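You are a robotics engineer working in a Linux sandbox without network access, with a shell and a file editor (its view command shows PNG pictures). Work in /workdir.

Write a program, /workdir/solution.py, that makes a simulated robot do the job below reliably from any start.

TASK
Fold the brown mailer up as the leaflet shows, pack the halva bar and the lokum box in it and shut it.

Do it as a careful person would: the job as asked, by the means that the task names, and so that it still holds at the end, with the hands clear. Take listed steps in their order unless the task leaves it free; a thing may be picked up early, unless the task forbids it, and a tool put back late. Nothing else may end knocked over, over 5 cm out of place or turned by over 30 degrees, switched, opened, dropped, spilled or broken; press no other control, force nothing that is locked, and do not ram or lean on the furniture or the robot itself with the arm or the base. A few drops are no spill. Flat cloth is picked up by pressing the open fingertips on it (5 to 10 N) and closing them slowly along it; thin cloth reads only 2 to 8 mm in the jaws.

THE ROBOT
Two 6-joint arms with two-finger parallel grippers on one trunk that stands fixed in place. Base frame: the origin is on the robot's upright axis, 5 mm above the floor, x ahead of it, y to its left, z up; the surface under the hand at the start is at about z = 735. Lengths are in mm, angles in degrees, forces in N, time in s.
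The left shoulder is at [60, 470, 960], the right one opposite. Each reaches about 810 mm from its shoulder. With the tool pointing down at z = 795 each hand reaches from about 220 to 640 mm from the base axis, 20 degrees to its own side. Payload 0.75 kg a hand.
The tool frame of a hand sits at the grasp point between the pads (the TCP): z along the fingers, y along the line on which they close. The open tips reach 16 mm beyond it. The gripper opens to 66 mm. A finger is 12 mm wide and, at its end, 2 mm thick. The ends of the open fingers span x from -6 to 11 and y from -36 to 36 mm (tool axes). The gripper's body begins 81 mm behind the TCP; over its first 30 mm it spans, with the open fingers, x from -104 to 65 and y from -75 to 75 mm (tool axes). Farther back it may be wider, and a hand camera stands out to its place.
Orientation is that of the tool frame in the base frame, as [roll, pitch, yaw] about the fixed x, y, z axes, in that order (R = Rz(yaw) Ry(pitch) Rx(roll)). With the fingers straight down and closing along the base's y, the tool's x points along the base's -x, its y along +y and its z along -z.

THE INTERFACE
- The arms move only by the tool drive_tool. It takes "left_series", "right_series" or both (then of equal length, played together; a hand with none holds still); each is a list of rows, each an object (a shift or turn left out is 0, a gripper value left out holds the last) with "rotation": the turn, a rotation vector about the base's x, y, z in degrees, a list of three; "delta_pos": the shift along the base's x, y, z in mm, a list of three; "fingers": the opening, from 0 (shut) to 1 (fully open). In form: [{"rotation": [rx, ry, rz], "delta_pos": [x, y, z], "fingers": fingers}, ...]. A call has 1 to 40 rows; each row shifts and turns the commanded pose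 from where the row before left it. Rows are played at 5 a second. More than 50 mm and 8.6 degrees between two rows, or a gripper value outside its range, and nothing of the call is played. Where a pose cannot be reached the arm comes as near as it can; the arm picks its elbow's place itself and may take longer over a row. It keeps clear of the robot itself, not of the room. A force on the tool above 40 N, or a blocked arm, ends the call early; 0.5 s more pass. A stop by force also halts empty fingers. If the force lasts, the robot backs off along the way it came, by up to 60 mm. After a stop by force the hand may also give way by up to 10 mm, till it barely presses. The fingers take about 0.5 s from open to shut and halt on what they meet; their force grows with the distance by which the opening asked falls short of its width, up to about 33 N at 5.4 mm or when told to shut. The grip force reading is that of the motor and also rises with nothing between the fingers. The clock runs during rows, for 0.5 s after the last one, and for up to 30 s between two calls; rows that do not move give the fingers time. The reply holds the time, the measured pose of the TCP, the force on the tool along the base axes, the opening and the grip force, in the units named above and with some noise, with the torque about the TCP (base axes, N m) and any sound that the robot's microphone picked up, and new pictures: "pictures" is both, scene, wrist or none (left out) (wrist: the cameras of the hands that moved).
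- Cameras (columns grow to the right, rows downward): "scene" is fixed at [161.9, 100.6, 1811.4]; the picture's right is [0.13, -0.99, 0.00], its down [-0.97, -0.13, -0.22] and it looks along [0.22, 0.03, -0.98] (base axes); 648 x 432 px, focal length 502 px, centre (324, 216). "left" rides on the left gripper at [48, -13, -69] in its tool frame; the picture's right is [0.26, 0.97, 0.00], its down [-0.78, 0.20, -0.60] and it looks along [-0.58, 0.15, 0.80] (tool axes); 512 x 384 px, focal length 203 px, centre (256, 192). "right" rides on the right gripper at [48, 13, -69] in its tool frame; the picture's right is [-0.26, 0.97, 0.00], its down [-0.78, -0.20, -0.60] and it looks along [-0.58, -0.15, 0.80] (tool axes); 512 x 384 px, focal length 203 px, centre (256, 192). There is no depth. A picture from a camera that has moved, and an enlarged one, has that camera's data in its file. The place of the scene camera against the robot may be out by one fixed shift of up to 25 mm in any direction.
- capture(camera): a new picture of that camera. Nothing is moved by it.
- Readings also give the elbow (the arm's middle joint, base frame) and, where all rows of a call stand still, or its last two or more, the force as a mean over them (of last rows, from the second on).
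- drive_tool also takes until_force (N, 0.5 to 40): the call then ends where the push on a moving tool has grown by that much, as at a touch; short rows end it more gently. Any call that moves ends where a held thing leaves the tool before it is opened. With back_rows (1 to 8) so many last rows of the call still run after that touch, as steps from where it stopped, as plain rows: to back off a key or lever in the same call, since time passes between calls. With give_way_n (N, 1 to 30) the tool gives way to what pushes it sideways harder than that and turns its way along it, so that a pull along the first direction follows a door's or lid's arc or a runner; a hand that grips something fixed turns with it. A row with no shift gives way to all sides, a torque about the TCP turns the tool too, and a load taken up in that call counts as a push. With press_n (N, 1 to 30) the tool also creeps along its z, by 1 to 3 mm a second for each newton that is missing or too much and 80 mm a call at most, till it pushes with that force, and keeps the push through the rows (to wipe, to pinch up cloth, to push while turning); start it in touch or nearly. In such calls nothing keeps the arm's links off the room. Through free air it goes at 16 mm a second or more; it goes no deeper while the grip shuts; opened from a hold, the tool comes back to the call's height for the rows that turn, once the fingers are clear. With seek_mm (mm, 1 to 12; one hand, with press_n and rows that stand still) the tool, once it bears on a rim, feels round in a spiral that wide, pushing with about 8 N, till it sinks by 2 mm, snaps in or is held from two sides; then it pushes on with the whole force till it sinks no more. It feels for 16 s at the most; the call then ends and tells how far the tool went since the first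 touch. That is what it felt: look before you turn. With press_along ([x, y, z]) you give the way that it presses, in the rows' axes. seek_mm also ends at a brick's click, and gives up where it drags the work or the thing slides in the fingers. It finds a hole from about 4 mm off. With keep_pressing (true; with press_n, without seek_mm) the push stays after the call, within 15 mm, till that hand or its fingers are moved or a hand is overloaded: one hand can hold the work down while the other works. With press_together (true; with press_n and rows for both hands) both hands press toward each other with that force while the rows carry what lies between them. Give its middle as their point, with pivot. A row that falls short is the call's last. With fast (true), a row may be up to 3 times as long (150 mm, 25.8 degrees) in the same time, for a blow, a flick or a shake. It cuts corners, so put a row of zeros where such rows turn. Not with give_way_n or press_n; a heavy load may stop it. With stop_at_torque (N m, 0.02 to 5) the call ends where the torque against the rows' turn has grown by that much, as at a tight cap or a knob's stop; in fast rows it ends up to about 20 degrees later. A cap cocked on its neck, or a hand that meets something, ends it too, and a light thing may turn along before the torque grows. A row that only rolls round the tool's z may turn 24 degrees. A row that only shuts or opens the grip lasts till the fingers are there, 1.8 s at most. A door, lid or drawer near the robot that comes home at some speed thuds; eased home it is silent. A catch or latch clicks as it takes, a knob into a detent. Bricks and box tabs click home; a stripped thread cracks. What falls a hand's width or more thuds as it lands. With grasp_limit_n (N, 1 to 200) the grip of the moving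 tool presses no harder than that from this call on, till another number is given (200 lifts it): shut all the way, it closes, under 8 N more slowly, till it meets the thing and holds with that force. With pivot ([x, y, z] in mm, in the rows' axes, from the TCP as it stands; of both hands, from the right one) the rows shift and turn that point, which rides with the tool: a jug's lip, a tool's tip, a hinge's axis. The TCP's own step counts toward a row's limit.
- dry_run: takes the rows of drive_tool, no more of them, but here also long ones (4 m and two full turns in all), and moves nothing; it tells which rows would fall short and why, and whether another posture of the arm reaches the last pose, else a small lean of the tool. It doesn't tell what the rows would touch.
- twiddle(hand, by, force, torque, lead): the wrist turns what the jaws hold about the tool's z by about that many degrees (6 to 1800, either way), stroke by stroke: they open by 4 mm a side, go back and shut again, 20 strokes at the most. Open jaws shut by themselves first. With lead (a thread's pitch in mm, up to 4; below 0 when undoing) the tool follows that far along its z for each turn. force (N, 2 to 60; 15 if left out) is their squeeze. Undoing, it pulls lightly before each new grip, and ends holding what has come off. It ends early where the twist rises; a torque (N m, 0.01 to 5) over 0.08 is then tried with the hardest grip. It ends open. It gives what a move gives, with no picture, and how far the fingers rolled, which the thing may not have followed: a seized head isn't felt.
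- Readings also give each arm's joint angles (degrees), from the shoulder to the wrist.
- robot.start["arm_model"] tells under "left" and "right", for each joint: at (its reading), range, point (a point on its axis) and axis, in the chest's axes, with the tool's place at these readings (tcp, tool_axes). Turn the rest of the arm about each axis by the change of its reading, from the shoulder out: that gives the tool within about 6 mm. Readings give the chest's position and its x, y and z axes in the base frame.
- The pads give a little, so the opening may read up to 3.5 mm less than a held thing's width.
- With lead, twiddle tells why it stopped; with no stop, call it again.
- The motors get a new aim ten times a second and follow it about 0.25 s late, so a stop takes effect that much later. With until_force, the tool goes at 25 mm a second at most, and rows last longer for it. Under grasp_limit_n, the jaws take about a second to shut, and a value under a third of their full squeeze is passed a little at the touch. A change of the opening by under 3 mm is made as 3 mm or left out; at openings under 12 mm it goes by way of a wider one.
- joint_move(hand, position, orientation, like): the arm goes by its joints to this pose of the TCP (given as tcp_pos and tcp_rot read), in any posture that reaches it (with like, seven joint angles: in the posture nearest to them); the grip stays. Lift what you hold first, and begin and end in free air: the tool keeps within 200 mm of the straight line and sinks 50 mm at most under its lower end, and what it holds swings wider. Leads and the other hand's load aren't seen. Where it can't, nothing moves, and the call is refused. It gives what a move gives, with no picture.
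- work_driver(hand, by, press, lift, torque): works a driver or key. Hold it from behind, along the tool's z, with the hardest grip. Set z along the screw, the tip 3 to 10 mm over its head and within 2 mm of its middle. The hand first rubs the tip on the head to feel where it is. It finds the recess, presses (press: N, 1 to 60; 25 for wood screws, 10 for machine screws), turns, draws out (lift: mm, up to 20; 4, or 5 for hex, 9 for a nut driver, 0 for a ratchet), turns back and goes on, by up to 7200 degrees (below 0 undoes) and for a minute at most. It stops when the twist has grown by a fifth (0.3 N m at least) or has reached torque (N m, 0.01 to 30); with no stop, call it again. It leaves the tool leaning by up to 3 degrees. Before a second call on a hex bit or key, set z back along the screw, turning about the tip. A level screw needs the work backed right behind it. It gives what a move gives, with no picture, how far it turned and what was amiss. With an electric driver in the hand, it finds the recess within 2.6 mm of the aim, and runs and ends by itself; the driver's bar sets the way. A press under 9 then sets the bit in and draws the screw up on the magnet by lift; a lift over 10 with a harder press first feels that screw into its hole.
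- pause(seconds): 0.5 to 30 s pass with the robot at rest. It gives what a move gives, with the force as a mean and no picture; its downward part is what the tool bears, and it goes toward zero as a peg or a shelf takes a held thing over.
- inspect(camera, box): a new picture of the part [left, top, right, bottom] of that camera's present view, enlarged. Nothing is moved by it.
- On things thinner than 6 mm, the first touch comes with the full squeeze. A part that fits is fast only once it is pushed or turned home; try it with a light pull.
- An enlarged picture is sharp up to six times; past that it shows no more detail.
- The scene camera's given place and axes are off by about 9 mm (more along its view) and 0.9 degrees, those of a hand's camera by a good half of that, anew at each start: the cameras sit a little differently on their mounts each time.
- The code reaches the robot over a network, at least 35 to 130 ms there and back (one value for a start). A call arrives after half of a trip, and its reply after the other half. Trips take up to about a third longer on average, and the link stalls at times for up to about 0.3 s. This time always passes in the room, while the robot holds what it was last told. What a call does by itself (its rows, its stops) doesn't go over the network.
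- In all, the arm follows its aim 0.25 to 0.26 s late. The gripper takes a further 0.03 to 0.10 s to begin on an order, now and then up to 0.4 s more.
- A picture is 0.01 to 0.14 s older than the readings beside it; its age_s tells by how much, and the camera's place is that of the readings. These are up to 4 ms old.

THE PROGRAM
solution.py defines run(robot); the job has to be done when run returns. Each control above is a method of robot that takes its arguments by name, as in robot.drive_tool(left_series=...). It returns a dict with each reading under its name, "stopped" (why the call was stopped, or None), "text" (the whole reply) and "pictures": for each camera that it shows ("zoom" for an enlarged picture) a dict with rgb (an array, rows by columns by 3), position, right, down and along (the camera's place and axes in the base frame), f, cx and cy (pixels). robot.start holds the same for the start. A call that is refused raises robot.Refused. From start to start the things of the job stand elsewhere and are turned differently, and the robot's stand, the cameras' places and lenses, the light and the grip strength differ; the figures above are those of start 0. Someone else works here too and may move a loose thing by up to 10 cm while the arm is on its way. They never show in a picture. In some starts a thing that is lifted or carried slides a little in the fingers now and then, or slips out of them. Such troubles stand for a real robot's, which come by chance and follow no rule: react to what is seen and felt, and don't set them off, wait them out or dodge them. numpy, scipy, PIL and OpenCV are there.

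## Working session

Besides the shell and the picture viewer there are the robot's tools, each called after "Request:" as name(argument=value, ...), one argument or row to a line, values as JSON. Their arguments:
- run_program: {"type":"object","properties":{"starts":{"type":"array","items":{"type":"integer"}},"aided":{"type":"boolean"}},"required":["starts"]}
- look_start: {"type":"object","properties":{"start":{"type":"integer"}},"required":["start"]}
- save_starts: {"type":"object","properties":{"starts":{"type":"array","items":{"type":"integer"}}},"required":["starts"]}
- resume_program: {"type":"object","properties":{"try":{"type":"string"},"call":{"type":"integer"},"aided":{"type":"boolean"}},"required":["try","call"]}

Start 0 reads:
time_s: 0.0
left_tcp_pos: [353.8, 223.2, 1063.3]
left_tcp_rot: [179.2, -1.0, 179.9]
left_ft_force: [-1.3, 0.5, -0.1]
left_ft_torque: [-0.01, -0.04, 0.01]
left_width: 66.1
left_finger_force: 0.1
left_joint angles: [40.0, 5.6, 0.0, 82.5, 0.0, 93.3, 39.9]
left_elbow: [128.0, 413.1, 1253.0]
right_tcp_pos: [347.2, -55.3, 1012.4]
right_tcp_rot: [-178.9, -0.8, -179.7]
right_ft_force: [-0.5, 0.1, -0.1]
right_ft_torque: [0.01, -0.04, -0.02]
right_width: 66.1
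right_finger_force: 0.0
right_joint angles: [55.3, 32.4, 0.0, 51.7, 0.1, 97.3, 54.9]
right_elbow: [180.3, -297.0, 1181.1]
chest position: [-0.1, 0.1, 960.0]
chest axes: [[1.0, -0.0004, 0.0], [0.0004, 1.0, 0.0], [0.0, 0.0, 1.0]]
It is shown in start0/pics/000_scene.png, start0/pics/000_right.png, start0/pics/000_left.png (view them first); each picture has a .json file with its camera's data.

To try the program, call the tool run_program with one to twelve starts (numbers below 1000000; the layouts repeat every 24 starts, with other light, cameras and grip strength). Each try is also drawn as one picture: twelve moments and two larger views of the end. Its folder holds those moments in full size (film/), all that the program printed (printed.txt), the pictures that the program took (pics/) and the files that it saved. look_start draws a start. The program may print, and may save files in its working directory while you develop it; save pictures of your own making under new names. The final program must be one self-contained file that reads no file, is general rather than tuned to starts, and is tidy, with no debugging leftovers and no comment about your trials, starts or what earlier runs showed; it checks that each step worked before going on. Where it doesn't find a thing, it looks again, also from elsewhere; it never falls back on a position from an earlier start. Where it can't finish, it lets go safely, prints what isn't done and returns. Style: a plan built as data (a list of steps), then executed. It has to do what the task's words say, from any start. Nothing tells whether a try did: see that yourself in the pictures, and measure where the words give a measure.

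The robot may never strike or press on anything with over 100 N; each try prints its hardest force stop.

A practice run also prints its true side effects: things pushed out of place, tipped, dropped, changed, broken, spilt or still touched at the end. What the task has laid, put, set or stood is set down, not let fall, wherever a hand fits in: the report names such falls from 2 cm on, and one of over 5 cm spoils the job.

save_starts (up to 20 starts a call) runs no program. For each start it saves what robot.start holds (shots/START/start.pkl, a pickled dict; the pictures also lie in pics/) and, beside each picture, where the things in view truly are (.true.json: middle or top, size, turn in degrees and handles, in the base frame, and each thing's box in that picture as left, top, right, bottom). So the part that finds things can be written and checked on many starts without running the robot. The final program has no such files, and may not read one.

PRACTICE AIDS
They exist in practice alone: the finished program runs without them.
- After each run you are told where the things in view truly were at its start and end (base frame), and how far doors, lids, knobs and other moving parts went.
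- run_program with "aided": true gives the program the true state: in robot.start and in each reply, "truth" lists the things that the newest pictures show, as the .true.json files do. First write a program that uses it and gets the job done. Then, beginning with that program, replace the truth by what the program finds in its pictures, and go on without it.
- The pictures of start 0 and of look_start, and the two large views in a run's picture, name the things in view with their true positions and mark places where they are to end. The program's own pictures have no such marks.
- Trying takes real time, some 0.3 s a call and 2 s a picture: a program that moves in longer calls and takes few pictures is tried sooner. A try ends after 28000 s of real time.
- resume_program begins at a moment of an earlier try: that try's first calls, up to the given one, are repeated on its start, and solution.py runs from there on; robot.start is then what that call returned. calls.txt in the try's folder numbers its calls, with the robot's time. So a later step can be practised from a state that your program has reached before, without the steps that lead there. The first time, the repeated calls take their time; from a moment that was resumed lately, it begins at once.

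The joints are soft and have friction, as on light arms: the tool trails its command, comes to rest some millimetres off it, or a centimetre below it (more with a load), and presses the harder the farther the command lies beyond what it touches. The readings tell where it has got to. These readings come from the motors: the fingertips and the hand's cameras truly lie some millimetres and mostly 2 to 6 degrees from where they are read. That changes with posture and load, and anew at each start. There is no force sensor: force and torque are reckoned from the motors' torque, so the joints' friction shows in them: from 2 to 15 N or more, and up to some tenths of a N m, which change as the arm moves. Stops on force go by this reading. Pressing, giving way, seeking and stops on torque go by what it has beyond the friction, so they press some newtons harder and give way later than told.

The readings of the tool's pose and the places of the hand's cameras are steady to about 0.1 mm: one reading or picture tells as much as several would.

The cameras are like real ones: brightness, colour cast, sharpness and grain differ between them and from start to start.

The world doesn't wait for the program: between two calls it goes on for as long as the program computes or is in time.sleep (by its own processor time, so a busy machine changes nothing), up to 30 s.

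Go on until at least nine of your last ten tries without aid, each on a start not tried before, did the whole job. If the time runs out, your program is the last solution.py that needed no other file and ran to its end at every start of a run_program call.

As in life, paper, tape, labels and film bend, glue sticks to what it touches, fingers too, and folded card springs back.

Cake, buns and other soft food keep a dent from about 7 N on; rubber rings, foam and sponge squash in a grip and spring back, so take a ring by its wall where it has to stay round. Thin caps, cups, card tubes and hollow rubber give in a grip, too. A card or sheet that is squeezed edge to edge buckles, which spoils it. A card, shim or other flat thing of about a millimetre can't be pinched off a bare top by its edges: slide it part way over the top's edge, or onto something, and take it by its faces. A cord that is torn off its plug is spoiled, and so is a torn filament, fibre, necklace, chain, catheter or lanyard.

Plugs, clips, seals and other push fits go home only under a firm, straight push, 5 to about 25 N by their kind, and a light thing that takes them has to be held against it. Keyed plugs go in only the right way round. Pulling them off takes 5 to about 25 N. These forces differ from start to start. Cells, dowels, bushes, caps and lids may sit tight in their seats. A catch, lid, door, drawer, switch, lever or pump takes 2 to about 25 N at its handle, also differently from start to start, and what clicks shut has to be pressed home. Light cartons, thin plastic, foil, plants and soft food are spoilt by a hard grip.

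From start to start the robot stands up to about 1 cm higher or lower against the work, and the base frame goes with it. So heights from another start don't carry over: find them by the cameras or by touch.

```bash
cd /workdir; ls -laR . | head -50; cat start0/pics/*.json; nproc; free -g
```

```text
.:
total 16
drwxr-xr-x  4 agent agent 4096 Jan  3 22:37 .
drwxr-xr-x 22 root  root  4096 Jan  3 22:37 ..
drwxr-xr-x  2 agent agent 4096 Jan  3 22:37 pics
drwxr-xr-x  3 agent agent 4096 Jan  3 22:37 start0

./pics:
total 8
drwxr-xr-x 2 agent agent 4096 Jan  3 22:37 .
drwxr-xr-x 4 agent agent 4096 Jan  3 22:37 ..

./start0:
total 12
drwxr-xr-x 3 agent agent 4096 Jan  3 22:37 .
drwxr-xr-x 4 agent agent 4096 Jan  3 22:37 ..
drwxr-xr-x 2 agent agent 4096 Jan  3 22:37 pics

./start0/pics:
total 888
drwxr-xr-x 2 agent agent   4096 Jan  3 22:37 .
drwxr-xr-x 3 agent agent   4096 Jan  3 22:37 ..
-rw-r--r-- 1 agent agent    195 Jan  1  1970 000_left.json
-rw-r--r-- 1 agent agent 266819 Jan  1  1970 000_left.png
-rw-r--r-- 1 agent agent    197 Jan  1  1970 000_right.json
-rw-r--r-- 1 agent agent 247010 Jan  1  1970 000_right.png
-rw-r--r-- 1 agent agent    195 Jan  1  1970 000_scene.json
-rw-r--r-- 1 agent agent 365673 Jan  1  1970 000_scene.png
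{"position": [307.6, 209.6, 1132.7], "right": [-0.2526, 0.9675, 0.0177], "down": [0.7863, 0.1946, 0.5865], "along": [0.5639, 0.162, -0.8098], "f": 203.4, "cx": 256.0, "cy": 192.0, "age_s": 0.043}{"position": [299.6, -41.3, 1080.8], "right": [0.2509, 0.9677, -0.0232], "down": [0.7848, -0.1894, 0.5902], "along": [0.5668, -0.1662, -0.807], "f": 203.4, "cx": 256.0, "cy": 192.0, "age_s": 0.014}{"position": [161.9, 100.6, 1811.4], "right": [0.1294, -0.9916, 0.0], "down": [-0.9678, -0.1263, -0.2177], "along": [0.2159, 0.0282, -0.976], "f": 502.2, "cx": 324.0, "cy": 216.0, "age_s": 0.091}2
               total        used        free      shared  buff/cache   available
Mem:               3           0           3           0           0           3
Swap:              0           0           0
```

View /workdir/start0/pics/000_scene.png

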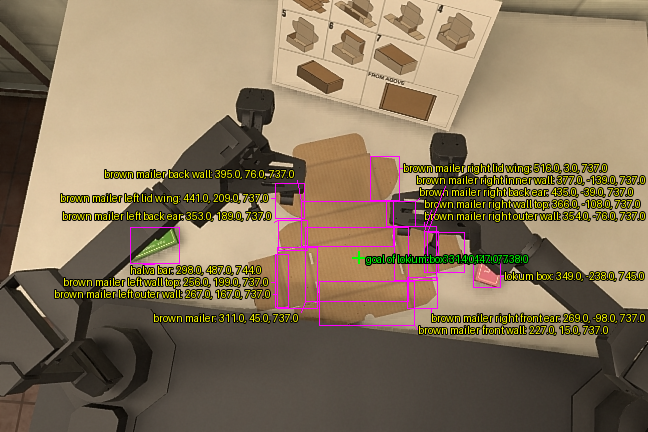

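View /workdir/start0/pics/000_right.png

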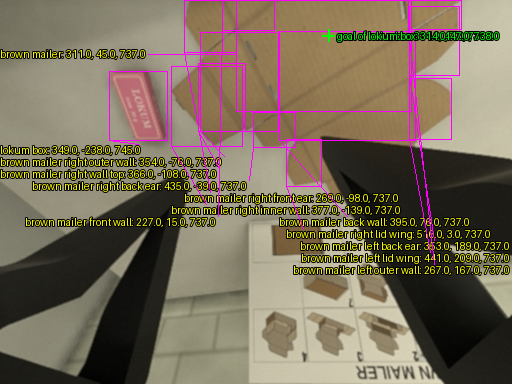

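View /workdir/start0/pics/000_left.png

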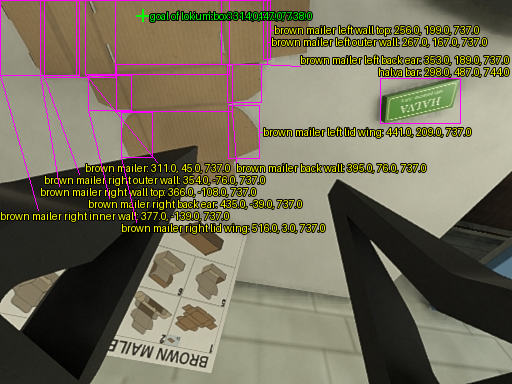

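Request:
save_starts(
  starts=[0,1,2,3,4,5,6,7,8,9,10,11],
)

```text
shots/0: start.pkl, pics/000_scene.true.json, pics/000_right.true.json, pics/000_left.true.json
shots/1: start.pkl, pics/000_scene.true.json, pics/000_right.true.json, pics/000_left.true.json
shots/2: start.pkl, pics/000_scene.true.json, pics/000_right.true.json, pics/000_left.true.json
shots/3: start.pkl, pics/000_scene.true.json, pics/000_right.true.json, pics/000_left.true.json
shots/4: start.pkl, pics/000_scene.true.json, pics/000_right.true.json, pics/000_left.true.json
shots/5: start.pkl, pics/000_scene.true.json, pics/000_right.true.json, pics/000_left.true.json
shots/6: start.pkl, pics/000_scene.true.json, pics/000_right.true.json, pics/000_left.true.json
shots/7: start.pkl, pics/000_scene.true.json, pics/000_right.true.json, pics/000_left.true.json
shots/8: start.pkl, pics/000_scene.true.json, pics/000_right.true.json, pics/000_left.true.json
shots/9: start.pkl, pics/000_scene.true.json, pics/000_right.true.json, pics/000_left.true.json
shots/10: start.pkl, pics/000_scene.true.json, pics/000_right.true.json, pics/000_left.true.json
shots/11: start.pkl, pics/000_scene.true.json, pics/000_right.true.json, pics/000_left.true.json
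```

```bash
cd /workdir; ls -R shots/0; cat shots/0/pics/000_scene.true.json; python3 -c "
import pickle
d=pickle.load(open('shots/0/start.pkl','rb'))
for k,v in d.items():
    if k!='pictures': print(k,':',v)
for k,v in d['pictures'].items(): print(k,{a:(b if a!='rgb' else b.shape) for a,b in v.items()})
"; python3 -V; pip list 2>/dev/null
```

```text
shots/0:
pics
start.pkl

shots/0/pics:
000_left.json
000_left.png
000_left.true.json
000_right.json
000_right.png
000_right.true.json
000_scene.json
000_scene.png
000_scene.true.json
{"time_s": 0.0, "things": [{"name": "brown mailer", "centre": [311.0, 45.0, 737.0], "size": [196.0, 118.0, 3.0], "yaw": -70.0, "tilt": 0, "foot_top_z": [735.0, 738.0], "box": [305, 227, 408, 301]}, {"name": "halva bar", "centre": [298.0, 487.0, 744.0], "size": [110.0, 45.0, 18.0], "yaw": -60.0, "tilt": 0, "foot_top_z": [735.0, 753.0], "box": [130, 227, 179, 263]}, {"name": "brown mailer inside", "top": [314.0, 47.0, 738.0], "size": [152.0, 91.0], "yaw": -70.0}, {"name": "lokum box", "centre": [349.0, -238.0, 745.0], "size": [100.0, 48.0, 19.0], "yaw": -11.0, "tilt": 0, "foot_top_z": [735.0, 754.0], "box": [473, 260, 500, 287]}, {"name": "brown mailer right outer wall", "centre": [354.0, -76.0, 737.0], "moves": "turns", "axis": [-0.94, -0.34, 0.0], "pivot": [344.0, -47.0, 737.0], "now": -0.0, "shut_open": [90.0, 0.0], "box": [394, 226, 436, 280]}, {"name": "brown mailer right wall top", "centre": [366.0, -108.0, 737.0], "moves": "turns", "axis": [-0.94, -0.34, 0.0], "pivot": [365.0, -105.0, 737.0], "now": 0.0, "shut_open": [90.0, 0.0], "box": [424, 231, 438, 272]}, {"name": "brown mailer right back ear", "centre": [435.0, -39.0, 737.0], "handles": [[438.0, -60.0, 737.0]], "moves": "turns", "axis": [-0.94, -0.34, 0.0], "pivot": [428.0, -13.0,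 737.0], "now": 0.0, "shut_open": [90.0, 0.0], "box": [386, 201, 415, 226]}, {"name": "brown mailer right front ear", "centre": [269.0, -98.0, 737.0], "handles": [[279.0, -117.0, 737.0]], "moves": "turns", "axis": [-0.94, -0.34, 0.0], "pivot": [258.0, -74.0, 737.0], "now": -0.0, "shut_open": [90.0, 0.0], "box": [407, 277, 437, 308]}, {"name": "brown mailer right inner wall", "centre": [377.0, -139.0, 737.0], "handles": [[385.0, -160.0, 737.0]], "moves": "turns", "axis": [-0.94, -0.34, 0.0], "pivot": [367.0, -111.0, 737.0], "now": 0.0, "shut_open": [90.0, 0.0], "box": [427, 232, 464, 272]}, {"name": "brown mailer back wall", "centre": [395.0, 76.0, 737.0], "moves": "turns", "axis": [0.34, -0.94, 0.0], "pivot": [366.0, 65.0, 737.0], "now": -0.0, "shut_open": [90.0, 0.0], "box": [301, 201, 393, 246]}, {"name": "brown mailer front wall", "centre": [227.0, 15.0, 737.0], "moves": "turns", "axis": [-0.34, 0.94, 0.0], "pivot": [255.0, 25.0, 737.0], "now": 0.0, "shut_open": [90.0, 0.0], "box": [319, 281, 414, 325]}, {"name": "brown mailer right lid wing", "centre": [516.0, 3.0, 737.0], "handles": [[534.0, -13.0, 737.0]], "moves": "turns", "axis": [-0.94, -0.34, 0.0], "pivot": [505.0, 23.0, 737.0], "now": 0.0, "shut_open": [90.0, 0.0], "box": [370, 156, 399, 200]}, {"name": "brown mailer left back ear", "centre": [353.0, 189.0, 737.0], "handles": [[342.0, 207.0, 737.0]], "moves": "turns", "axis": [0.94, 0.34, 0.0], "pivot": [363.0, 165.0, 737.0], "now": 0.0, "shut_open": [90.0, 0.0], "box": [278, 220, 307, 250]}, {"name": "brown mailer left lid wing", "centre": [441.0, 209.0, 737.0], "handles": [[446.0, 233.0, 737.0]], "moves": "turns", "axis": [0.94, 0.34, 0.0], "pivot": [447.0, 187.0, 737.0], "now": 0.0, "shut_open": [90.0, 0.0], "box": [275, 183, 304, 218]}, {"name": "brown mailer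 left wall top", "centre": [256.0, 199.0, 737.0], "moves": "turns", "axis": [0.94, 0.34, 0.0], "pivot": [257.0, 195.0, 737.0], "now": 0.0, "shut_open": [90.0, 0.0], "box": [275, 254, 288, 307]}, {"name": "brown mailer left outer wall", "centre": [267.0, 167.0, 737.0], "moves": "turns", "axis": [0.94, 0.34, 0.0], "pivot": [277.0, 138.0, 737.0], "now": -0.0, "shut_open": [90.0, 0.0], "box": [277, 247, 317, 308]}]}stopped : None
text : time_s: 0.0
left_tcp_pos: [353.8, 223.2, 1063.3]
left_tcp_rot: [179.2, -1.0, 179.9]
left_ft_force: [-1.3, 0.5, -0.1]
left_ft_torque: [-0.01, -0.04, 0.01]
left_width: 66.1
left_finger_force: 0.1
left_joint angles: [40.0, 5.6, 0.0, 82.5, 0.0, 93.3, 39.9]
left_elbow: [128.0, 413.1, 1253.0]
right_tcp_pos: [347.2, -55.3, 1012.4]
right_tcp_rot: [-178.9, -0.8, -179.7]
right_ft_force: [-0.5, 0.1, -0.1]
right_ft_torque: [0.01, -0.04, -0.02]
right_width: 66.1
right_finger_force: 0.0
right_joint angles: [55.3, 32.4, 0.0, 51.7, 0.1, 97.3, 54.9]
right_elbow: [180.3, -297.0, 1181.1]
chest position: [-0.1, 0.1, 960.0]
chest axes: [[1.0, -0.0004, 0.0], [0.0004, 1.0, 0.0], [0.0, 0.0, 1.0]]
time_s : 0.0
left_tcp_pos : [353.8, 223.2, 1063.3]
left_tcp_rot : [179.2, -1.0, 179.9]
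left_ft_force : [-1.3, 0.5, -0.1]
left_ft_torque : [-0.01, -0.04, 0.01]
left_width : 66.1
left_finger_force : 0.1
left_joint angles : [40.0, 5.6, 0.0, 82.5, 0.0, 93.3, 39.9]
left_elbow : [128.0, 413.1, 1253.0]
right_tcp_pos : [347.2, -55.3, 1012.4]
right_tcp_rot : [-178.9, -0.8, -179.7]
right_ft_force : [-0.5, 0.1, -0.1]
right_ft_torque : [0.01, -0.04, -0.02]
right_width : 66.1
right_finger_force : 0.0
right_joint angles : [55.3, 32.4, 0.0, 51.7, 0.1, 97.3, 54.9]
right_elbow : [180.3, -297.0, 1181.1]
chest position : [-0.1, 0.1, 960.0]
chest axes : [[1.0, -0.0004, 0.0], [0.0004, 1.0, 0.0], [0.0, 0.0, 1.0]]
arm_model : {'left': {'at': [40.02, 5.57, 0.01, 82.46, 0.02, 93.28, 39.86], 'range': [[-175.0, 175.0], [-104.0, 70.0], [0.0, 0.0], [2.0, 178.0], [-175.0, 175.0], [-105.0, 126.0], [-175.0, 175.0]], 'point': [[60.0, 470.0, -48.1], [60.0, 470.0, 0.0], [60.0, 470.0, 0.0], [127.7, 413.2, 292.8], [280.8, 284.6, 299.7], [357.3, 220.4, 303.1], [355.4, 221.9, 198.4]], 'axis': [[0.0, 0.0, -1.0], [0.643, 0.7658, 0.0], [0.0, 0.0, 0.0], [0.643, 0.7658, 0.0], [-0.7654, 0.6427, -0.0344], [0.643, 0.7658, -0.0003], [0.0177, -0.0144, 0.9997]], 'slides': [False, False, False, False, False, False, False], 'tcp': [353.8, 223.3, 103.4], 'tool_axes': [[-0.9999, 0.0018, 0.0169], [0.0021, 0.9999, 0.0144], [-0.0169, 0.0144, -0.9998]]}, 'right': {'at': [55.32, 32.41, 0.0, 51.72, 0.05, 97.29, 54.9], 'range': [[-175.0, 175.0], [-104.0, 70.0], [0.0, 0.0], [2.0, 178.0], [-175.0, 175.0], [-105.0, 126.0], [-175.0, 175.0]], 'point': [[60.0, -470.0, -48.0], [60.0, -470.0, 0.0], [60.0, -470.0, 0.0], [180.1, -296.4, 221.4], [293.3, -132.8, 241.9], [349.9, -51.0, 252.1], [348.3, -53.1, 147.4]], 'axis': [[0.0, 0.0, 1.0], [-0.8224, 0.5689, 0.0], [0.0, 0.0, 0.0], [-0.8224, 0.5689, 0.0], [0.5659, 0.8181, 0.1024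], [-0.8224, 0.5689, 0.0009], [-0.0148, -0.0198, -0.9997]], 'slides': [False, False, False, False, False, False, False], 'tcp': [347.0, -55.0, 52.4], 'tool_axes': [[-0.9999, -0.0065, 0.0141], [-0.0068, 0.9998, -0.0197], [-0.014, -0.0198, -0.9997]]}}
scene {'position': array([ 161.9,  100.6, 1811.4]), 'right': array([ 0.1294, -0.9916,  0.    ]), 'down': array([-0.9678, -0.1263, -0.2177]), 'along': array([ 0.2159,  0.0282, -0.976 ]), 'f': 502.2, 'cx': 324.0, 'cy': 216.0, 'age_s': 0.091, 'rgb': (432, 648, 3)}
right {'position': array([ 299.6,  -41.3, 1080.8]), 'right': array([ 0.2509,  0.9677, -0.0232]), 'down': array([ 0.7848, -0.1894,  0.5902]), 'along': array([ 0.5668, -0.1662, -0.807 ]), 'f': 203.4, 'cx': 256.0, 'cy': 192.0, 'age_s': 0.014, 'rgb': (384, 512, 3)}
left {'position': array([ 307.6,  209.6, 1132.7]), 'right': array([-0.2526,  0.9675,  0.0177]), 'down': array([0.7863, 0.1946, 0.5865]), 'along': array([ 0.5639,  0.162 , -0.8098]), 'f': 203.4, 'cx': 256.0, 'cy': 192.0, 'age_s': 0.043, 'rgb': (384, 512, 3)}
Python 3.13.15
```

Request:
save_starts(
  starts=[12,13,14,15,16,17,18,19,20,21,22,23],
)

```text
shots/12: start.pkl, pics/000_scene.true.json, pics/000_right.true.json, pics/000_left.true.json
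shots/13: start.pkl, pics/000_scene.true.json, pics/000_right.true.json, pics/000_left.true.json
shots/14: start.pkl, pics/000_scene.true.json, pics/000_right.true.json, pics/000_left.true.json
shots/15: start.pkl, pics/000_scene.true.json, pics/000_right.true.json, pics/000_left.true.json
shots/16: start.pkl, pics/000_scene.true.json, pics/000_right.true.json, pics/000_left.true.json
shots/17: start.pkl, pics/000_scene.true.json, pics/000_right.true.json, pics/000_left.true.json
shots/18: start.pkl, pics/000_scene.true.json, pics/000_right.true.json, pics/000_left.true.json
shots/19: start.pkl, pics/000_scene.true.json, pics/000_right.true.json, pics/000_left.true.json
shots/20: start.pkl, pics/000_scene.true.json, pics/000_right.true.json, pics/000_left.true.json
shots/21: start.pkl, pics/000_scene.true.json, pics/000_right.true.json, pics/000_left.true.json
shots/22: start.pkl, pics/000_scene.true.json, pics/000_right.true.json, pics/000_left.true.json
shots/23: start.pkl, pics/000_scene.true.json, pics/000_right.true.json, pics/000_left.true.json
```

```bash
cd /workdir; mkdir -p tools view; cat > tools/mont.py <<'E'
import sys
from PIL import Image, ImageDraw
def mont(files, out, cols=3, scale=1.0, labels=None):
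    ims=[Image.open(f).convert('RGB') for f in files]
    w=max(i.width for i in ims); h=max(i.height for i in ims)
    w2=int(w*scale);h2=int(h*scale)
    rows=(len(ims)+cols-1)//cols
    M=Image.new('RGB',(w2*cols,h2*rows))
    for k,i in enumerate(ims):
        i=i.resize((int(i.width*scale),int(i.height*scale)),Image.LANCZOS)
        ImageDraw.Draw(i).text((3,3),labels[k] if labels else '/'.join(files[k].split('/')[-3:]),fill=(255,255,0))
        M.paste(i,((k%cols)*w2,(k//cols)*h2))
    M.save(out)
if __name__=='__main__':
    mont(sys.argv[4:],sys.argv[1],int(sys.argv[2]),float(sys.argv[3]))
E
python3 tools/mont.py view/a.png 4 0.75 $(for i in $(seq 0 11); do echo shots/$i/pics/000_scene.png; done)
python3 tools/mont.py view/b.png 4 0.75 $(for i in $(seq 12 23); do echo shots/$i/pics/000_scene.png; done)
python3 - <<'E'
import json
for s in range(24):
    T={}
    for c in ('scene','left','right'):
        for t in json.load(open(f'shots/{s}/pics/000_{c}.true.json'))['things']: T[t['name']]=t
    print(s, *[f"{n[:6]} {T[n]['centre']} {T[n]['size']} {T[n]['yaw']}" for n in T if 'size' in T[n] and 'centre' in T[n]], T['brown mailer inside']['size'], sep=' | ')
E
```

```text
0 | brown  [311.0, 45.0, 737.0] [196.0, 118.0, 3.0] -70.0 | halva  [298.0, 487.0, 744.0] [110.0, 45.0, 18.0] -60.0 | lokum  [349.0, -238.0, 745.0] [100.0, 48.0, 19.0] -11.0 | [152.0, 91.0]
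1 | brown  [358.0, -83.0, 739.0] [196.0, 118.0, 3.0] -125.0 | halva  [407.0, 285.0, 746.0] [110.0, 45.0, 18.0] 101.0 | lokum  [347.0, -527.0, 747.0] [100.0, 48.0, 19.0] -129.0 | [152.0, 91.0]
2 | brown  [323.0, -53.0, 751.0] [196.0, 118.0, 3.0] -84.0 | halva  [522.0, 353.0, 759.0] [110.0, 45.0, 18.0] 127.0 | lokum  [292.0, -372.0, 759.0] [100.0, 48.0, 19.0] 141.0 | [152.0, 91.0]
3 | brown  [310.0, 43.0, 745.0] [196.0, 118.0, 3.0] -81.0 | halva  [455.0, 352.0, 753.0] [110.0, 45.0, 18.0] 133.0 | lokum  [572.0, -127.0, 753.0] [100.0, 48.0, 19.0] 166.0 | [152.0, 91.0]
4 | brown  [285.0, 64.0, 740.0] [196.0, 118.0, 3.0] -66.0 | halva  [450.0, 333.0, 748.0] [110.0, 45.0, 18.0] -173.0 | lokum  [468.0, -207.0, 748.0] [100.0, 48.0, 19.0] 153.0 | [152.0, 91.0]
5 | brown  [339.0, -117.0, 736.0] [196.0, 118.0, 3.0] -117.0 | halva  [584.0, 223.0, 743.0] [110.0, 45.0, 18.0] -60.0 | lokum  [501.0, -375.0, 744.0] [100.0, 48.0, 19.0] 172.0 | [152.0, 91.0]
6 | brown  [345.0, -1.0, 735.0] [196.0, 118.0, 3.0] -113.0 | halva  [502.0, 328.0, 743.0] [110.0, 45.0, 18.0] 56.0 | lokum  [325.0, -337.0, 743.0] [100.0, 48.0, 19.0] 85.0 | [152.0, 91.0]
7 | brown  [323.0, 25.0, 732.0] [196.0, 118.0, 3.0] -66.0 | halva  [430.0, 289.0, 740.0] [110.0, 45.0, 18.0] 66.0 | lokum  [589.0, -190.0, 740.0] [100.0, 48.0, 19.0] -105.0 | [152.0, 91.0]
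8 | brown  [344.0, 45.0, 750.0] [196.0, 118.0, 3.0] -102.0 | halva  [400.0, 346.0, 757.0] [110.0, 45.0, 18.0] 107.0 | lokum  [578.0, -242.0, 758.0] [100.0, 48.0, 19.0] 160.0 | [152.0, 91.0]
9 | brown  [308.0, -51.0, 735.0] [196.0, 118.0, 3.0] -52.0 | halva  [256.0, 249.0, 743.0] [110.0, 45.0, 18.0] 15.0 | lokum  [442.0, -298.0, 743.0] [100.0, 48.0, 19.0] 47.0 | [152.0, 91.0]
10 | brown  [340.0, 82.0, 747.0] [196.0, 118.0, 3.0] -35.0 | halva  [287.0, 400.0, 754.0] [110.0, 45.0, 18.0] 12.0 | lokum  [521.0, -186.0, 755.0] [100.0, 48.0, 19.0] 170.0 | [152.0, 91.0]
11 | brown  [306.0, -120.0, 739.0] [196.0, 118.0, 3.0] -116.0 | halva  [265.0, 288.0, 747.0] [110.0, 45.0, 18.0] 59.0 | lokum  [306.0, -413.0, 747.0] [100.0, 48.0, 19.0] -10.0 | [152.0, 91.0]
12 | brown  [337.0, -137.0, 748.0] [196.0, 118.0, 3.0] -96.0 | halva  [476.0, 238.0, 756.0] [110.0, 45.0, 18.0] 90.0 | lokum  [354.0, -462.0, 756.0] [100.0, 48.0, 19.0] 130.0 | [152.0, 91.0]
13 | brown  [305.0, -168.0, 736.0] [196.0, 118.0, 3.0] -103.0 | halva  [376.0, 143.0, 743.0] [110.0, 45.0, 18.0] -14.0 | lokum  [426.0, -535.0, 744.0] [100.0, 48.0, 19.0] 8.0 | [152.0, 91.0]
14 | brown  [301.0, -107.0, 745.0] [196.0, 118.0, 3.0] -124.0 | halva  [475.0, 153.0, 752.0] [110.0, 45.0, 18.0] 151.0 | lokum  [282.0, -451.0, 753.0] [100.0, 48.0, 19.0] -21.0 | [152.0, 91.0]
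15 | brown  [338.0, -48.0, 749.0] [196.0, 118.0, 3.0] -58.0 | halva  [470.0, 269.0, 757.0] [110.0, 45.0, 18.0] -81.0 | lokum  [457.0, -362.0, 757.0] [100.0, 48.0, 19.0] -35.0 | [152.0, 91.0]
16 | brown  [293.0, -2.0, 738.0] [196.0, 118.0, 3.0] -90.0 | halva  [266.0, 358.0, 745.0] [110.0, 45.0, 18.0] -101.0 | lokum  [466.0, -291.0, 746.0] [100.0, 48.0, 19.0] -17.0 | [152.0, 91.0]
17 | brown  [323.0, 16.0, 740.0] [196.0, 118.0, 3.0] -105.0 | halva  [497.0, 271.0, 747.0] [110.0, 45.0, 18.0] 141.0 | lokum  [364.0, -399.0, 748.0] [100.0, 48.0, 19.0] 40.0 | [152.0, 91.0]
18 | brown  [304.0, -37.0, 738.0] [196.0, 118.0, 3.0] -132.0 | halva  [499.0, 308.0, 745.0] [110.0, 45.0, 18.0] 27.0 | lokum  [299.0, -291.0, 746.0] [100.0, 48.0, 19.0] 172.0 | [152.0, 91.0]
19 | brown  [362.0, 21.0, 739.0] [196.0, 118.0, 3.0] -130.0 | halva  [399.0, 430.0, 746.0] [110.0, 45.0, 18.0] 72.0 | lokum  [414.0, -365.0, 747.0] [100.0, 48.0, 19.0] -177.0 | [152.0, 91.0]
20 | brown  [313.0, 22.0, 738.0] [196.0, 118.0, 3.0] -127.0 | halva  [425.0, 334.0, 746.0] [110.0, 45.0, 18.0] -53.0 | lokum  [284.0, -313.0, 746.0] [100.0, 48.0, 19.0] -42.0 | [152.0, 91.0]
21 | brown  [377.0, 78.0, 748.0] [196.0, 118.0, 3.0] -120.0 | halva  [450.0, 408.0, 755.0] [110.0, 45.0, 18.0] -70.0 | lokum  [309.0, -241.0, 756.0] [100.0, 48.0, 19.0] 91.0 | [152.0, 91.0]
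22 | brown  [330.0, -123.0, 743.0] [196.0, 118.0, 3.0] -112.0 | halva  [325.0, 365.0, 750.0] [110.0, 45.0, 18.0] 23.0 | lokum  [337.0, -503.0, 751.0] [100.0, 48.0, 19.0] -94.0 | [152.0, 91.0]
23 | brown  [367.0, -173.0, 751.0] [196.0, 118.0, 3.0] -121.0 | halva  [356.0, 205.0, 759.0] [110.0, 45.0, 18.0] -138.0 | lokum  [384.0, -544.0, 759.0] [100.0, 48.0, 19.0] 95.0 | [152.0, 91.0]
```

View /workdir/view/a.png

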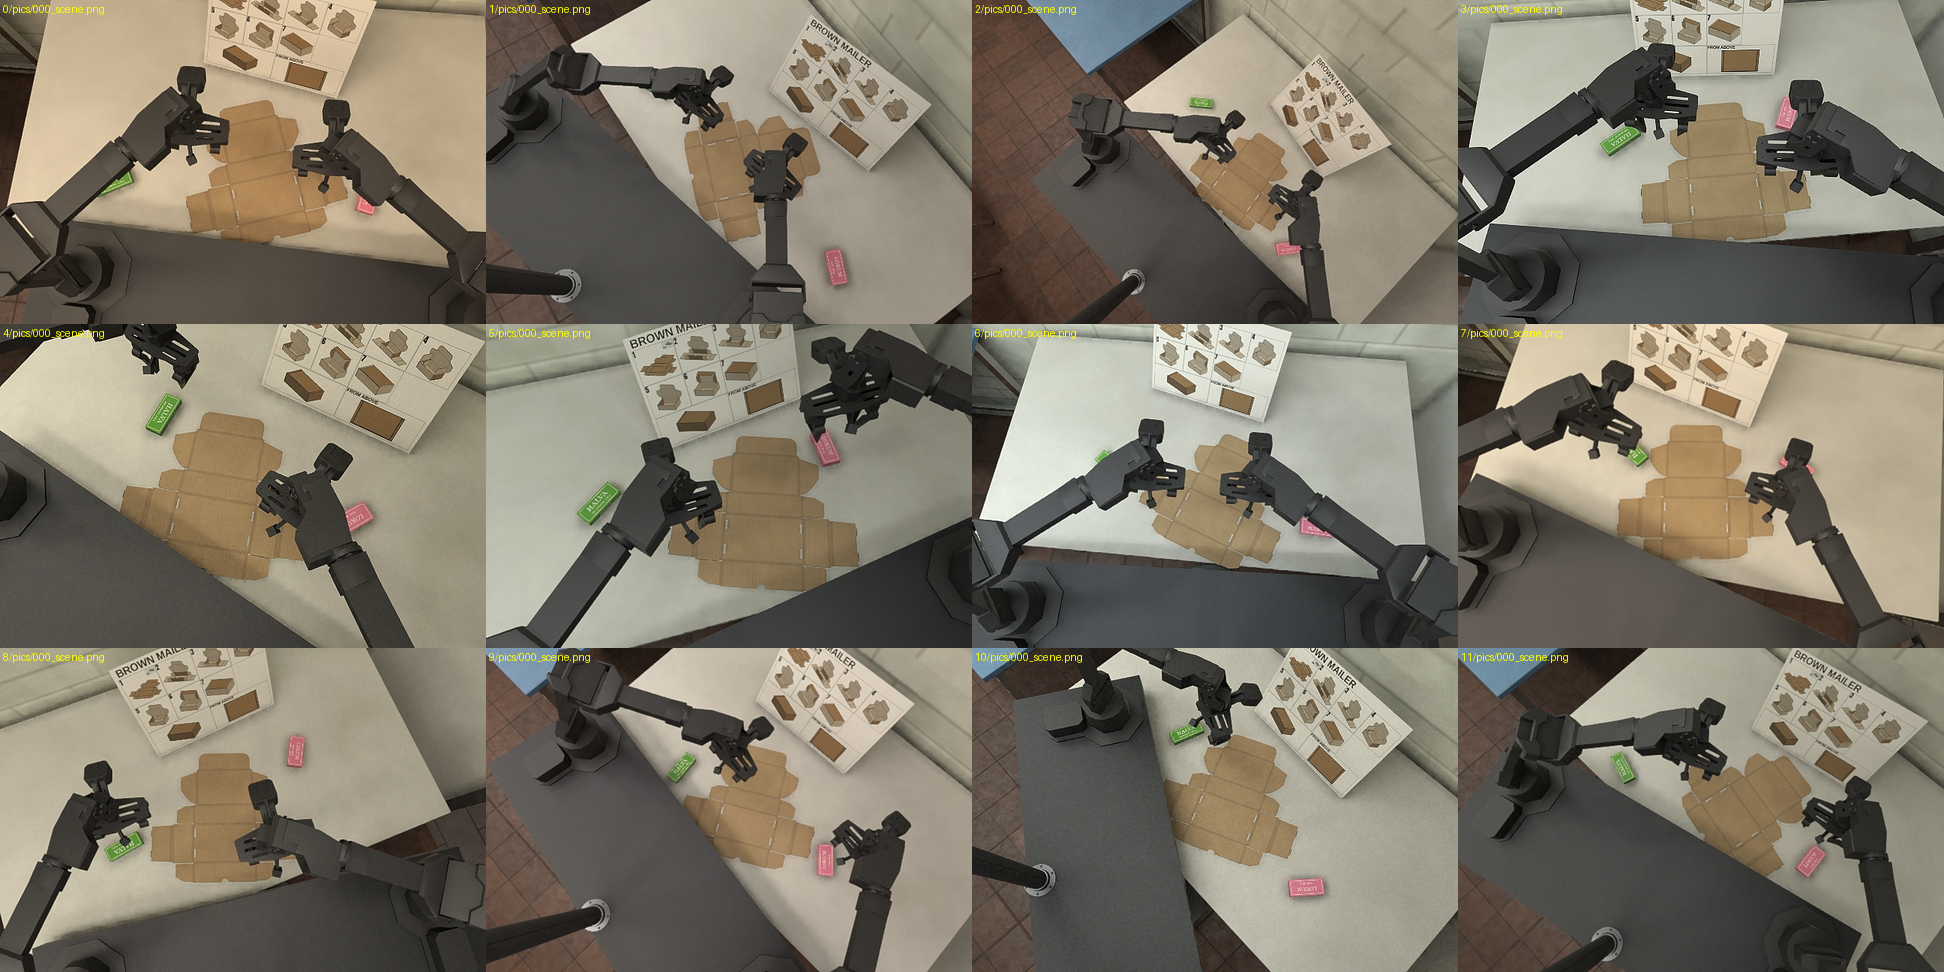

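View /workdir/view/b.png

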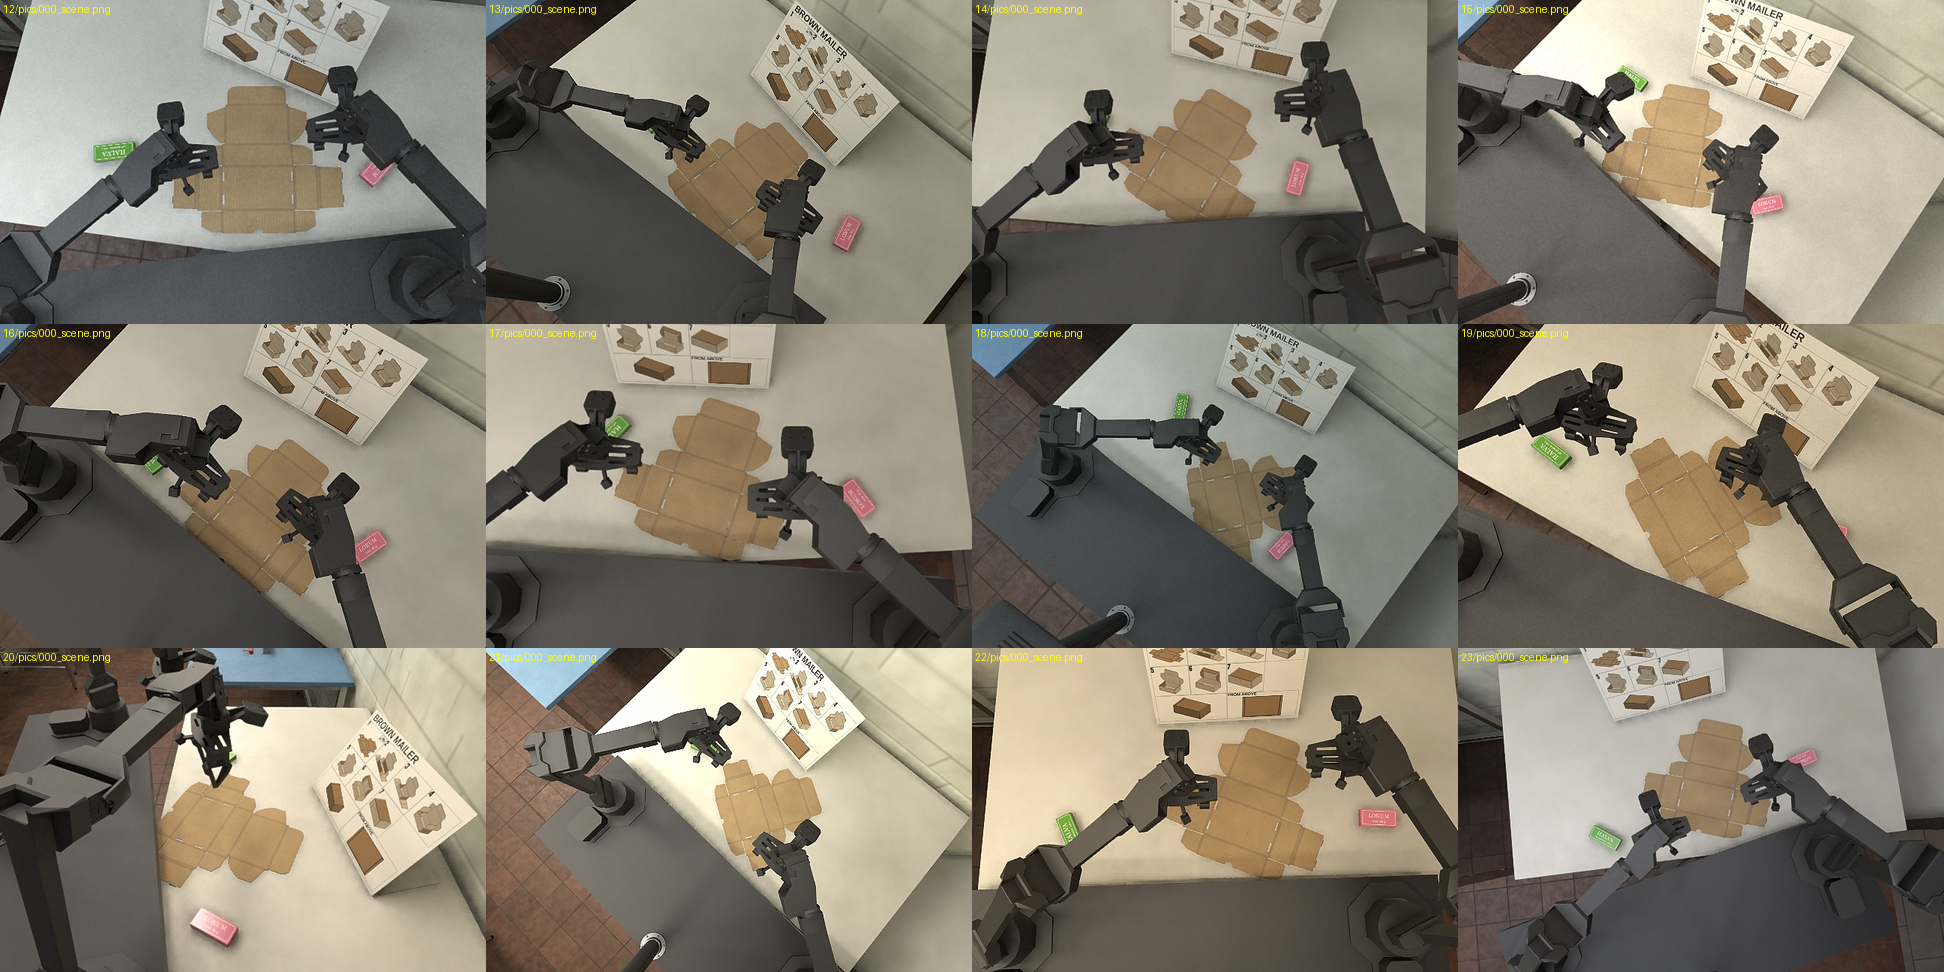

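```bash
cd /workdir; python3 - <<'E'
import json, numpy as np, collections
A=collections.defaultdict(list)
for s in range(24):
    T={}
    for c in ('scene','left','right'):
        for t in json.load(open(f'shots/{s}/pics/000_{c}.true.json'))['things']: T[t['name']]=t
    m=T['brown mailer']; c=np.array(m['centre']); a=np.radians(m['yaw'])
    R=np.array([[np.cos(a),-np.sin(a),0],[np.sin(a),np.cos(a),0],[0,0,1]])
    for n,t in T.items():
        if 'pivot' in t:
            h=t.get('handles',[[np.nan]*3])[0]
            A[n].append(np.r_[R.T@(t['centre']-c),R.T@(t['pivot']-c),R.T@t['axis'],R.T@(np.array(h)-c),t['now'],t['shut_open']])
        elif n not in('brown mailer','halva bar','lokum box','brown mailer inside'): print(s,t)
        elif n=='brown mailer inside': A[n].append(R.T@(t['top']-c))
np.set_printoptions(suppress=True,precision=1,linewidth=200)
for n in sorted(A): print(f'{n[13:]:18}',len(A[n]),np.mean(A[n],0))
import pickle
for s in range(24):
    d=pickle.load(open(f'shots/{s}/start.pkl','rb'))
    p=d['pictures']['scene']; print(s,p['position'],p['along'].round(2).tolist(),p['f'],p['rgb'].shape,d['pictures']['left']['f'],d['pictures']['right']['f'],d['left_tcp_pos'],d['right_tcp_pos'],d['left_tcp_rot'],d['chest position'])
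E
python3 -c "
import importlib
for m in ['mujoco','matplotlib','scipy','cv2','sklearn','torch','numba','skimage']:
    try: print(m, importlib.import_module(m).__version__)
    except Exception as e: print(m,'no')
"; which gcc g++ cc
```

```text
back wall          22 [-0.  89.6  0.  -0.1 58.9  0.   1.  -0.   0.   nan  nan  nan  0.  90.   0. ]
front wall         18 [ -0.2 -89.3   0.   -0.1 -58.9   0.   -1.    0.    0.    nan   nan   nan   0.   90.    0. ]
inside             24 [-0.1  4.   1.5]
left back ear      20 [-121.    88.3    0.   -95.    90.3    0.     0.     1.     0.  -141.7   84.3    0.     0.    90.     0. ]
left front ear     19 [-121.2  -88.     0.   -95.   -90.3    0.     0.     1.     0.  -141.9  -84.2    0.     0.    90.     0. ]
left inner wall    17 [-196.2    0.1    0.  -166.1    0.     0.     0.     1.     0.  -218.4    0.2    0.     0.    90.     0. ]
left lid wing      11 [-109.5  178.6    0.   -86.9  176.1    0.     0.     1.     0.  -131.   190.8    0.     0.    90.     0. ]
left outer wall    22 [-129.    -0.     0.   -98.3   -0.     0.     0.     1.     0.     nan    nan    nan    0.    90.     0. ]
left wall top      22 [-162.9    0.1    0.  -159.3    0.     0.     0.     1.     0.     nan    nan    nan    0.    90.     0. ]
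lid                14 [  0.1 177.5   0.   -0.1 119.8   0.    1.   -0.    0.    nan   nan   nan   0.   90.    0. ]
right back ear     21 [121.4  87.9   0.   95.   90.    0.   -0.   -1.    0.  142.   84.    0.    0.   90.    0. ]
right front ear    15 [120.9 -88.4   0.   94.8 -90.4   0.   -0.   -1.    0.  141.8 -84.5   0.    0.   90.    0. ]
right inner wall   19 [196.1  -0.2   0.  166.2   0.    0.   -0.   -1.    0.  218.4  -0.3   0.    0.   90.    0. ]
right lid wing     17 [109.7 178.4   0.   87.1 175.7   0.   -0.   -1.    0.  131.  190.5   0.    0.   90.    0. ]
right outer wall   22 [128.9  -0.2   0.   98.3  -0.2   0.   -0.   -1.    0.    nan   nan   nan   0.   90.    0. ]
right wall top     21 [162.8  -0.1   0.  159.2  -0.2   0.   -0.   -1.    0.    nan   nan   nan   0.   90.    0. ]
tuck flap          8 [  0.8 261.8   0.    0.9 234.5   0.    1.   -0.    0.    1.1 280.9   0.    0.   90.    0. ]
0 [ 161.9  100.6 1811.4] [0.22, 0.03, -0.98] 502.2 (432, 648, 3) 203.4 203.4 [353.8, 223.2, 1063.3] [347.2, -55.3, 1012.4] [179.2, -1.0, 179.9] [-0.1, 0.1, 960.0]
1 [  54.7 -348.1 2114.3] [0.22, 0.2, -0.96] 593.5 (432, 648, 3) 203.4 203.4 [351.5, 18.1, 980.1] [341.3, -240.3, 982.2] [178.9, -0.8, 179.6] [-0.0, -0.2, 959.8]
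2 [ 184.2  -69.3 1781.9] [0.16, 0.15, -0.98] 301.7 (432, 648, 3) 203.4 203.4 [340.5, 94.1, 1020.2] [360.2, -210.2, 1002.8] [179.0, -0.8, 179.7] [0.2, -0.2, 960.0]
3 [  62.6   91.5 1644.6] [0.37, 0.02, -0.93] 452.4 (432, 648, 3) 203.4 203.4 [367.7, 197.8, 1019.0] [279.7, -67.6, 1057.5] [179.2, -0.8, 179.9] [-0.0, -0.1, 960.1]
4 [ 131.4 -133.2 1702. ] [0.28, 0.19, -0.94] 542.2 (432, 648, 3) 203.4 203.4 [453.1, 266.4, 980.8] [333.2, -113.3, 973.4] [179.3, -1.2, 179.9] [-0.0, 0.1, 960.0]
5 [  90.3   66.6 1680.9] [0.39, -0.17, -0.91] 528.3 (432, 648, 3) 203.4 203.4 [347.1, 63.2, 998.1] [399.7, -267.5, 1036.8] [178.8, -0.8, 179.7] [-0.0, 0.0, 959.9]
6 [ 134.1  -34.9 1715.7] [0.31, 0.02, -0.95] 424.3 (432, 648, 3) 203.4 203.4 [333.2, 116.6, 1033.7] [333.8, -113.4, 1006.0] [178.9, -0.9, 179.7] [0.2, -0.2, 960.1]
7 [ 208.2  -31.6 1723.2] [0.21, 0.09, -0.97] 445.9 (432, 648, 3) 203.4 203.4 [348.8, 231.3, 1060.3] [393.2, -135.2, 963.5] [179.2, -0.9, 179.9] [0.2, 0.1, 960.0]
8 [ 268.6   13.1 1743.2] [0.16, -0.04, -0.99] 422.9 (432, 648, 3) 203.4 203.4 [413.7, 247.2, 1003.2] [282.6, -56.2, 1056.2] [179.3, -1.2, 179.7] [-0.0, -0.2, 960.0]
9 [ 169.5 -145.8 1729.6] [0.13, 0.17, -0.98] 391.6 (432, 648, 3) 203.4 203.4 [343.4, 79.2, 961.9] [433.8, -290.2, 962.2] [178.8, -0.8, 179.8] [0.0, 0.0, 960.0]
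10 [ 251.3 -251.4 1894.5] [0.07, 0.29, -0.95] 505.0 (432, 648, 3) 203.4 203.4 [346.7, 234.3, 1024.6] [377.0, -643.1, 962.5] [179.2, -0.9, 179.8] [-0.1, 0.2, 960.2]
11 [  72.  -136.3 1762.2] [0.2, 0.12, -0.97] 406.2 (432, 648, 3) 203.4 203.4 [288.5, 15.7, 1064.5] [333.8, -334.9, 976.7] [178.7, -0.6, 179.7] [-0.1, -0.0, 960.1]
12 [ 200.9  -93.5 1807.8] [0.22, -0.02, -0.97] 518.8 (432, 648, 3) 203.4 203.4 [351.5, 19.2, 973.0] [382.6, -305.5, 985.4] [178.8, -0.7, 179.6] [0.1, -0.0, 960.1]
13 [   3.9 -399.2 2064.8] [0.27, 0.2, -0.94] 593.5 (432, 648, 3) 203.4 203.4 [284.8, -34.5, 934.7] [272.2, -365.5, 1022.3] [178.6, -0.6, 179.5] [0.0, 0.0, 960.0]
14 [ 257.5 -201.3 1729. ] [0.1, -0.01, -1.0] 423.8 (432, 648, 3) 203.4 203.4 [352.7, 10.0, 992.5] [415.3, -413.4, 1005.0] [178.8, -0.8, 179.7] [0.1, -0.1, 960.1]
15 [ 289.6 -259.  1746.7] [0.14, 0.13, -0.98] 394.1 (432, 648, 3) 203.4 203.4 [281.6, 66.0, 1045.4] [396.2, -221.2, 1015.2] [178.9, -0.6, 179.6] [0.1, 0.1, 960.1]
16 [ 185.3  -48.7 1757.6] [0.18, 0.15, -0.97] 470.2 (432, 648, 3) 203.4 203.4 [264.6, 118.6, 1064.9] [338.1, -99.7, 968.7] [178.8, -0.7, 179.8] [-0.1, -0.1, 959.8]
17 [ 232.5  -81.8 1777.2] [0.14, 0.01, -0.99] 503.7 (432, 648, 3) 203.4 203.4 [378.2, 176.2, 974.1] [306.1, -176.7, 1060.4] [179.1, -0.9, 179.8] [0.0, -0.0, 959.9]
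18 [ 102.1 -133.  2113.4] [0.16, 0.12, -0.98] 510.3 (432, 648, 3) 203.4 203.4 [337.7, 104.0, 1006.5] [371.5, -189.2, 1004.0] [179.0, -0.8, 179.8] [-0.1, 0.0, 959.8]
19 [  83.2 -113.6 1786.2] [0.32, 0.12, -0.94] 542.2 (432, 648, 3) 203.4 203.4 [370.0, 192.6, 1015.6] [400.1, -112.5, 961.6] [179.2, -1.0, 179.8] [-0.1, -0.1, 959.9]
20 [ 248.9 -667.6 1490.6] [0.16, 0.69, -0.71] 448.5 (432, 648, 3) 203.4 203.4 [268.5, 109.7, 1060.3] [330.6, -123.9, 1037.7] [178.9, -0.5, 179.9] [-0.1, 0.1, 960.1]
21 [ 217.    33.5 1778.5] [0.11, 0.11, -0.99] 334.2 (432, 648, 3) 203.4 203.4 [380.8, 281.6, 1044.5] [281.0, -64.6, 1066.1] [179.3, -1.0, 179.9] [-0.0, 0.1, 960.1]
22 [ 188.3  -60.2 1840.8] [0.16, -0.01, -0.99] 499.3 (432, 648, 3) 203.4 203.4 [352.1, 20.1, 1013.8] [405.0, -301.9, 1019.2] [178.7, -0.8, 179.6] [-0.1, 0.2, 959.8]
23 [ 266.9 -124.8 1819.9] [0.09, -0.03, -1.0] 394.4 (432, 648, 3) 203.4 203.4 [287.1, -22.4, 951.2] [308.4, -317.7, 1031.6] [178.8, -0.6, 179.6] [-0.0, -0.0, 959.9]
mujoco 3.10.0
matplotlib no
scipy 1.16.1
cv2 4.12.0
sklearn no
torch no
numba no
skimage nowhich: no gcc in (/usr/local/sbin:/usr/local/bin:/usr/sbin:/usr/bin:/sbin:/bin)
which: no g++ in (/usr/local/sbin:/usr/local/bin:/usr/sbin:/usr/bin:/sbin:/bin)
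which: no cc in (/usr/local/sbin:/usr/local/bin:/usr/sbin:/usr/bin:/sbin:/bin)
```

```bash
cd /workdir; cat > solution.py <<'E'
import numpy as np, pickle
def run(robot):
    s=robot.start
    print(s.get('truth'))
    print([m for m in dir(robot) if not m.startswith('_')])
    L=np.array(s['left_tcp_pos']);R=np.array(s['right_tcp_pos'])
    dl=(np.array([300,620,1080])-L)/20; dr=(np.array([300,-620,1080])-R)/20
    r=robot.drive_tool(left_series=[{'delta_pos':dl.tolist()}]*20,right_series=[{'delta_pos':dr.tolist()}]*20,pictures='both')
    print(r['text'])
    print(r.keys())
    for b in ([165,0,425,173],[165,0,295,87],[280,0,410,87],[180,60,310,147],[290,50,420,137],[210,140,510,370],[360,220,510,320],[330,270,480,370],[290,140,440,240]):
        z=robot.inspect(camera='scene',box=b)
        print(z['text'],{k:(v if k!='rgb' else v.shape) for k,v in z['pictures']['zoom'].items()})
    r=robot.dry_run(left_series=[{'delta_pos':[0,-600,-330]},{'rotation':[-60,0,0]},{'delta_pos':[0,-600,0]}])
    print(r)
E
```

```text
(no output)
```

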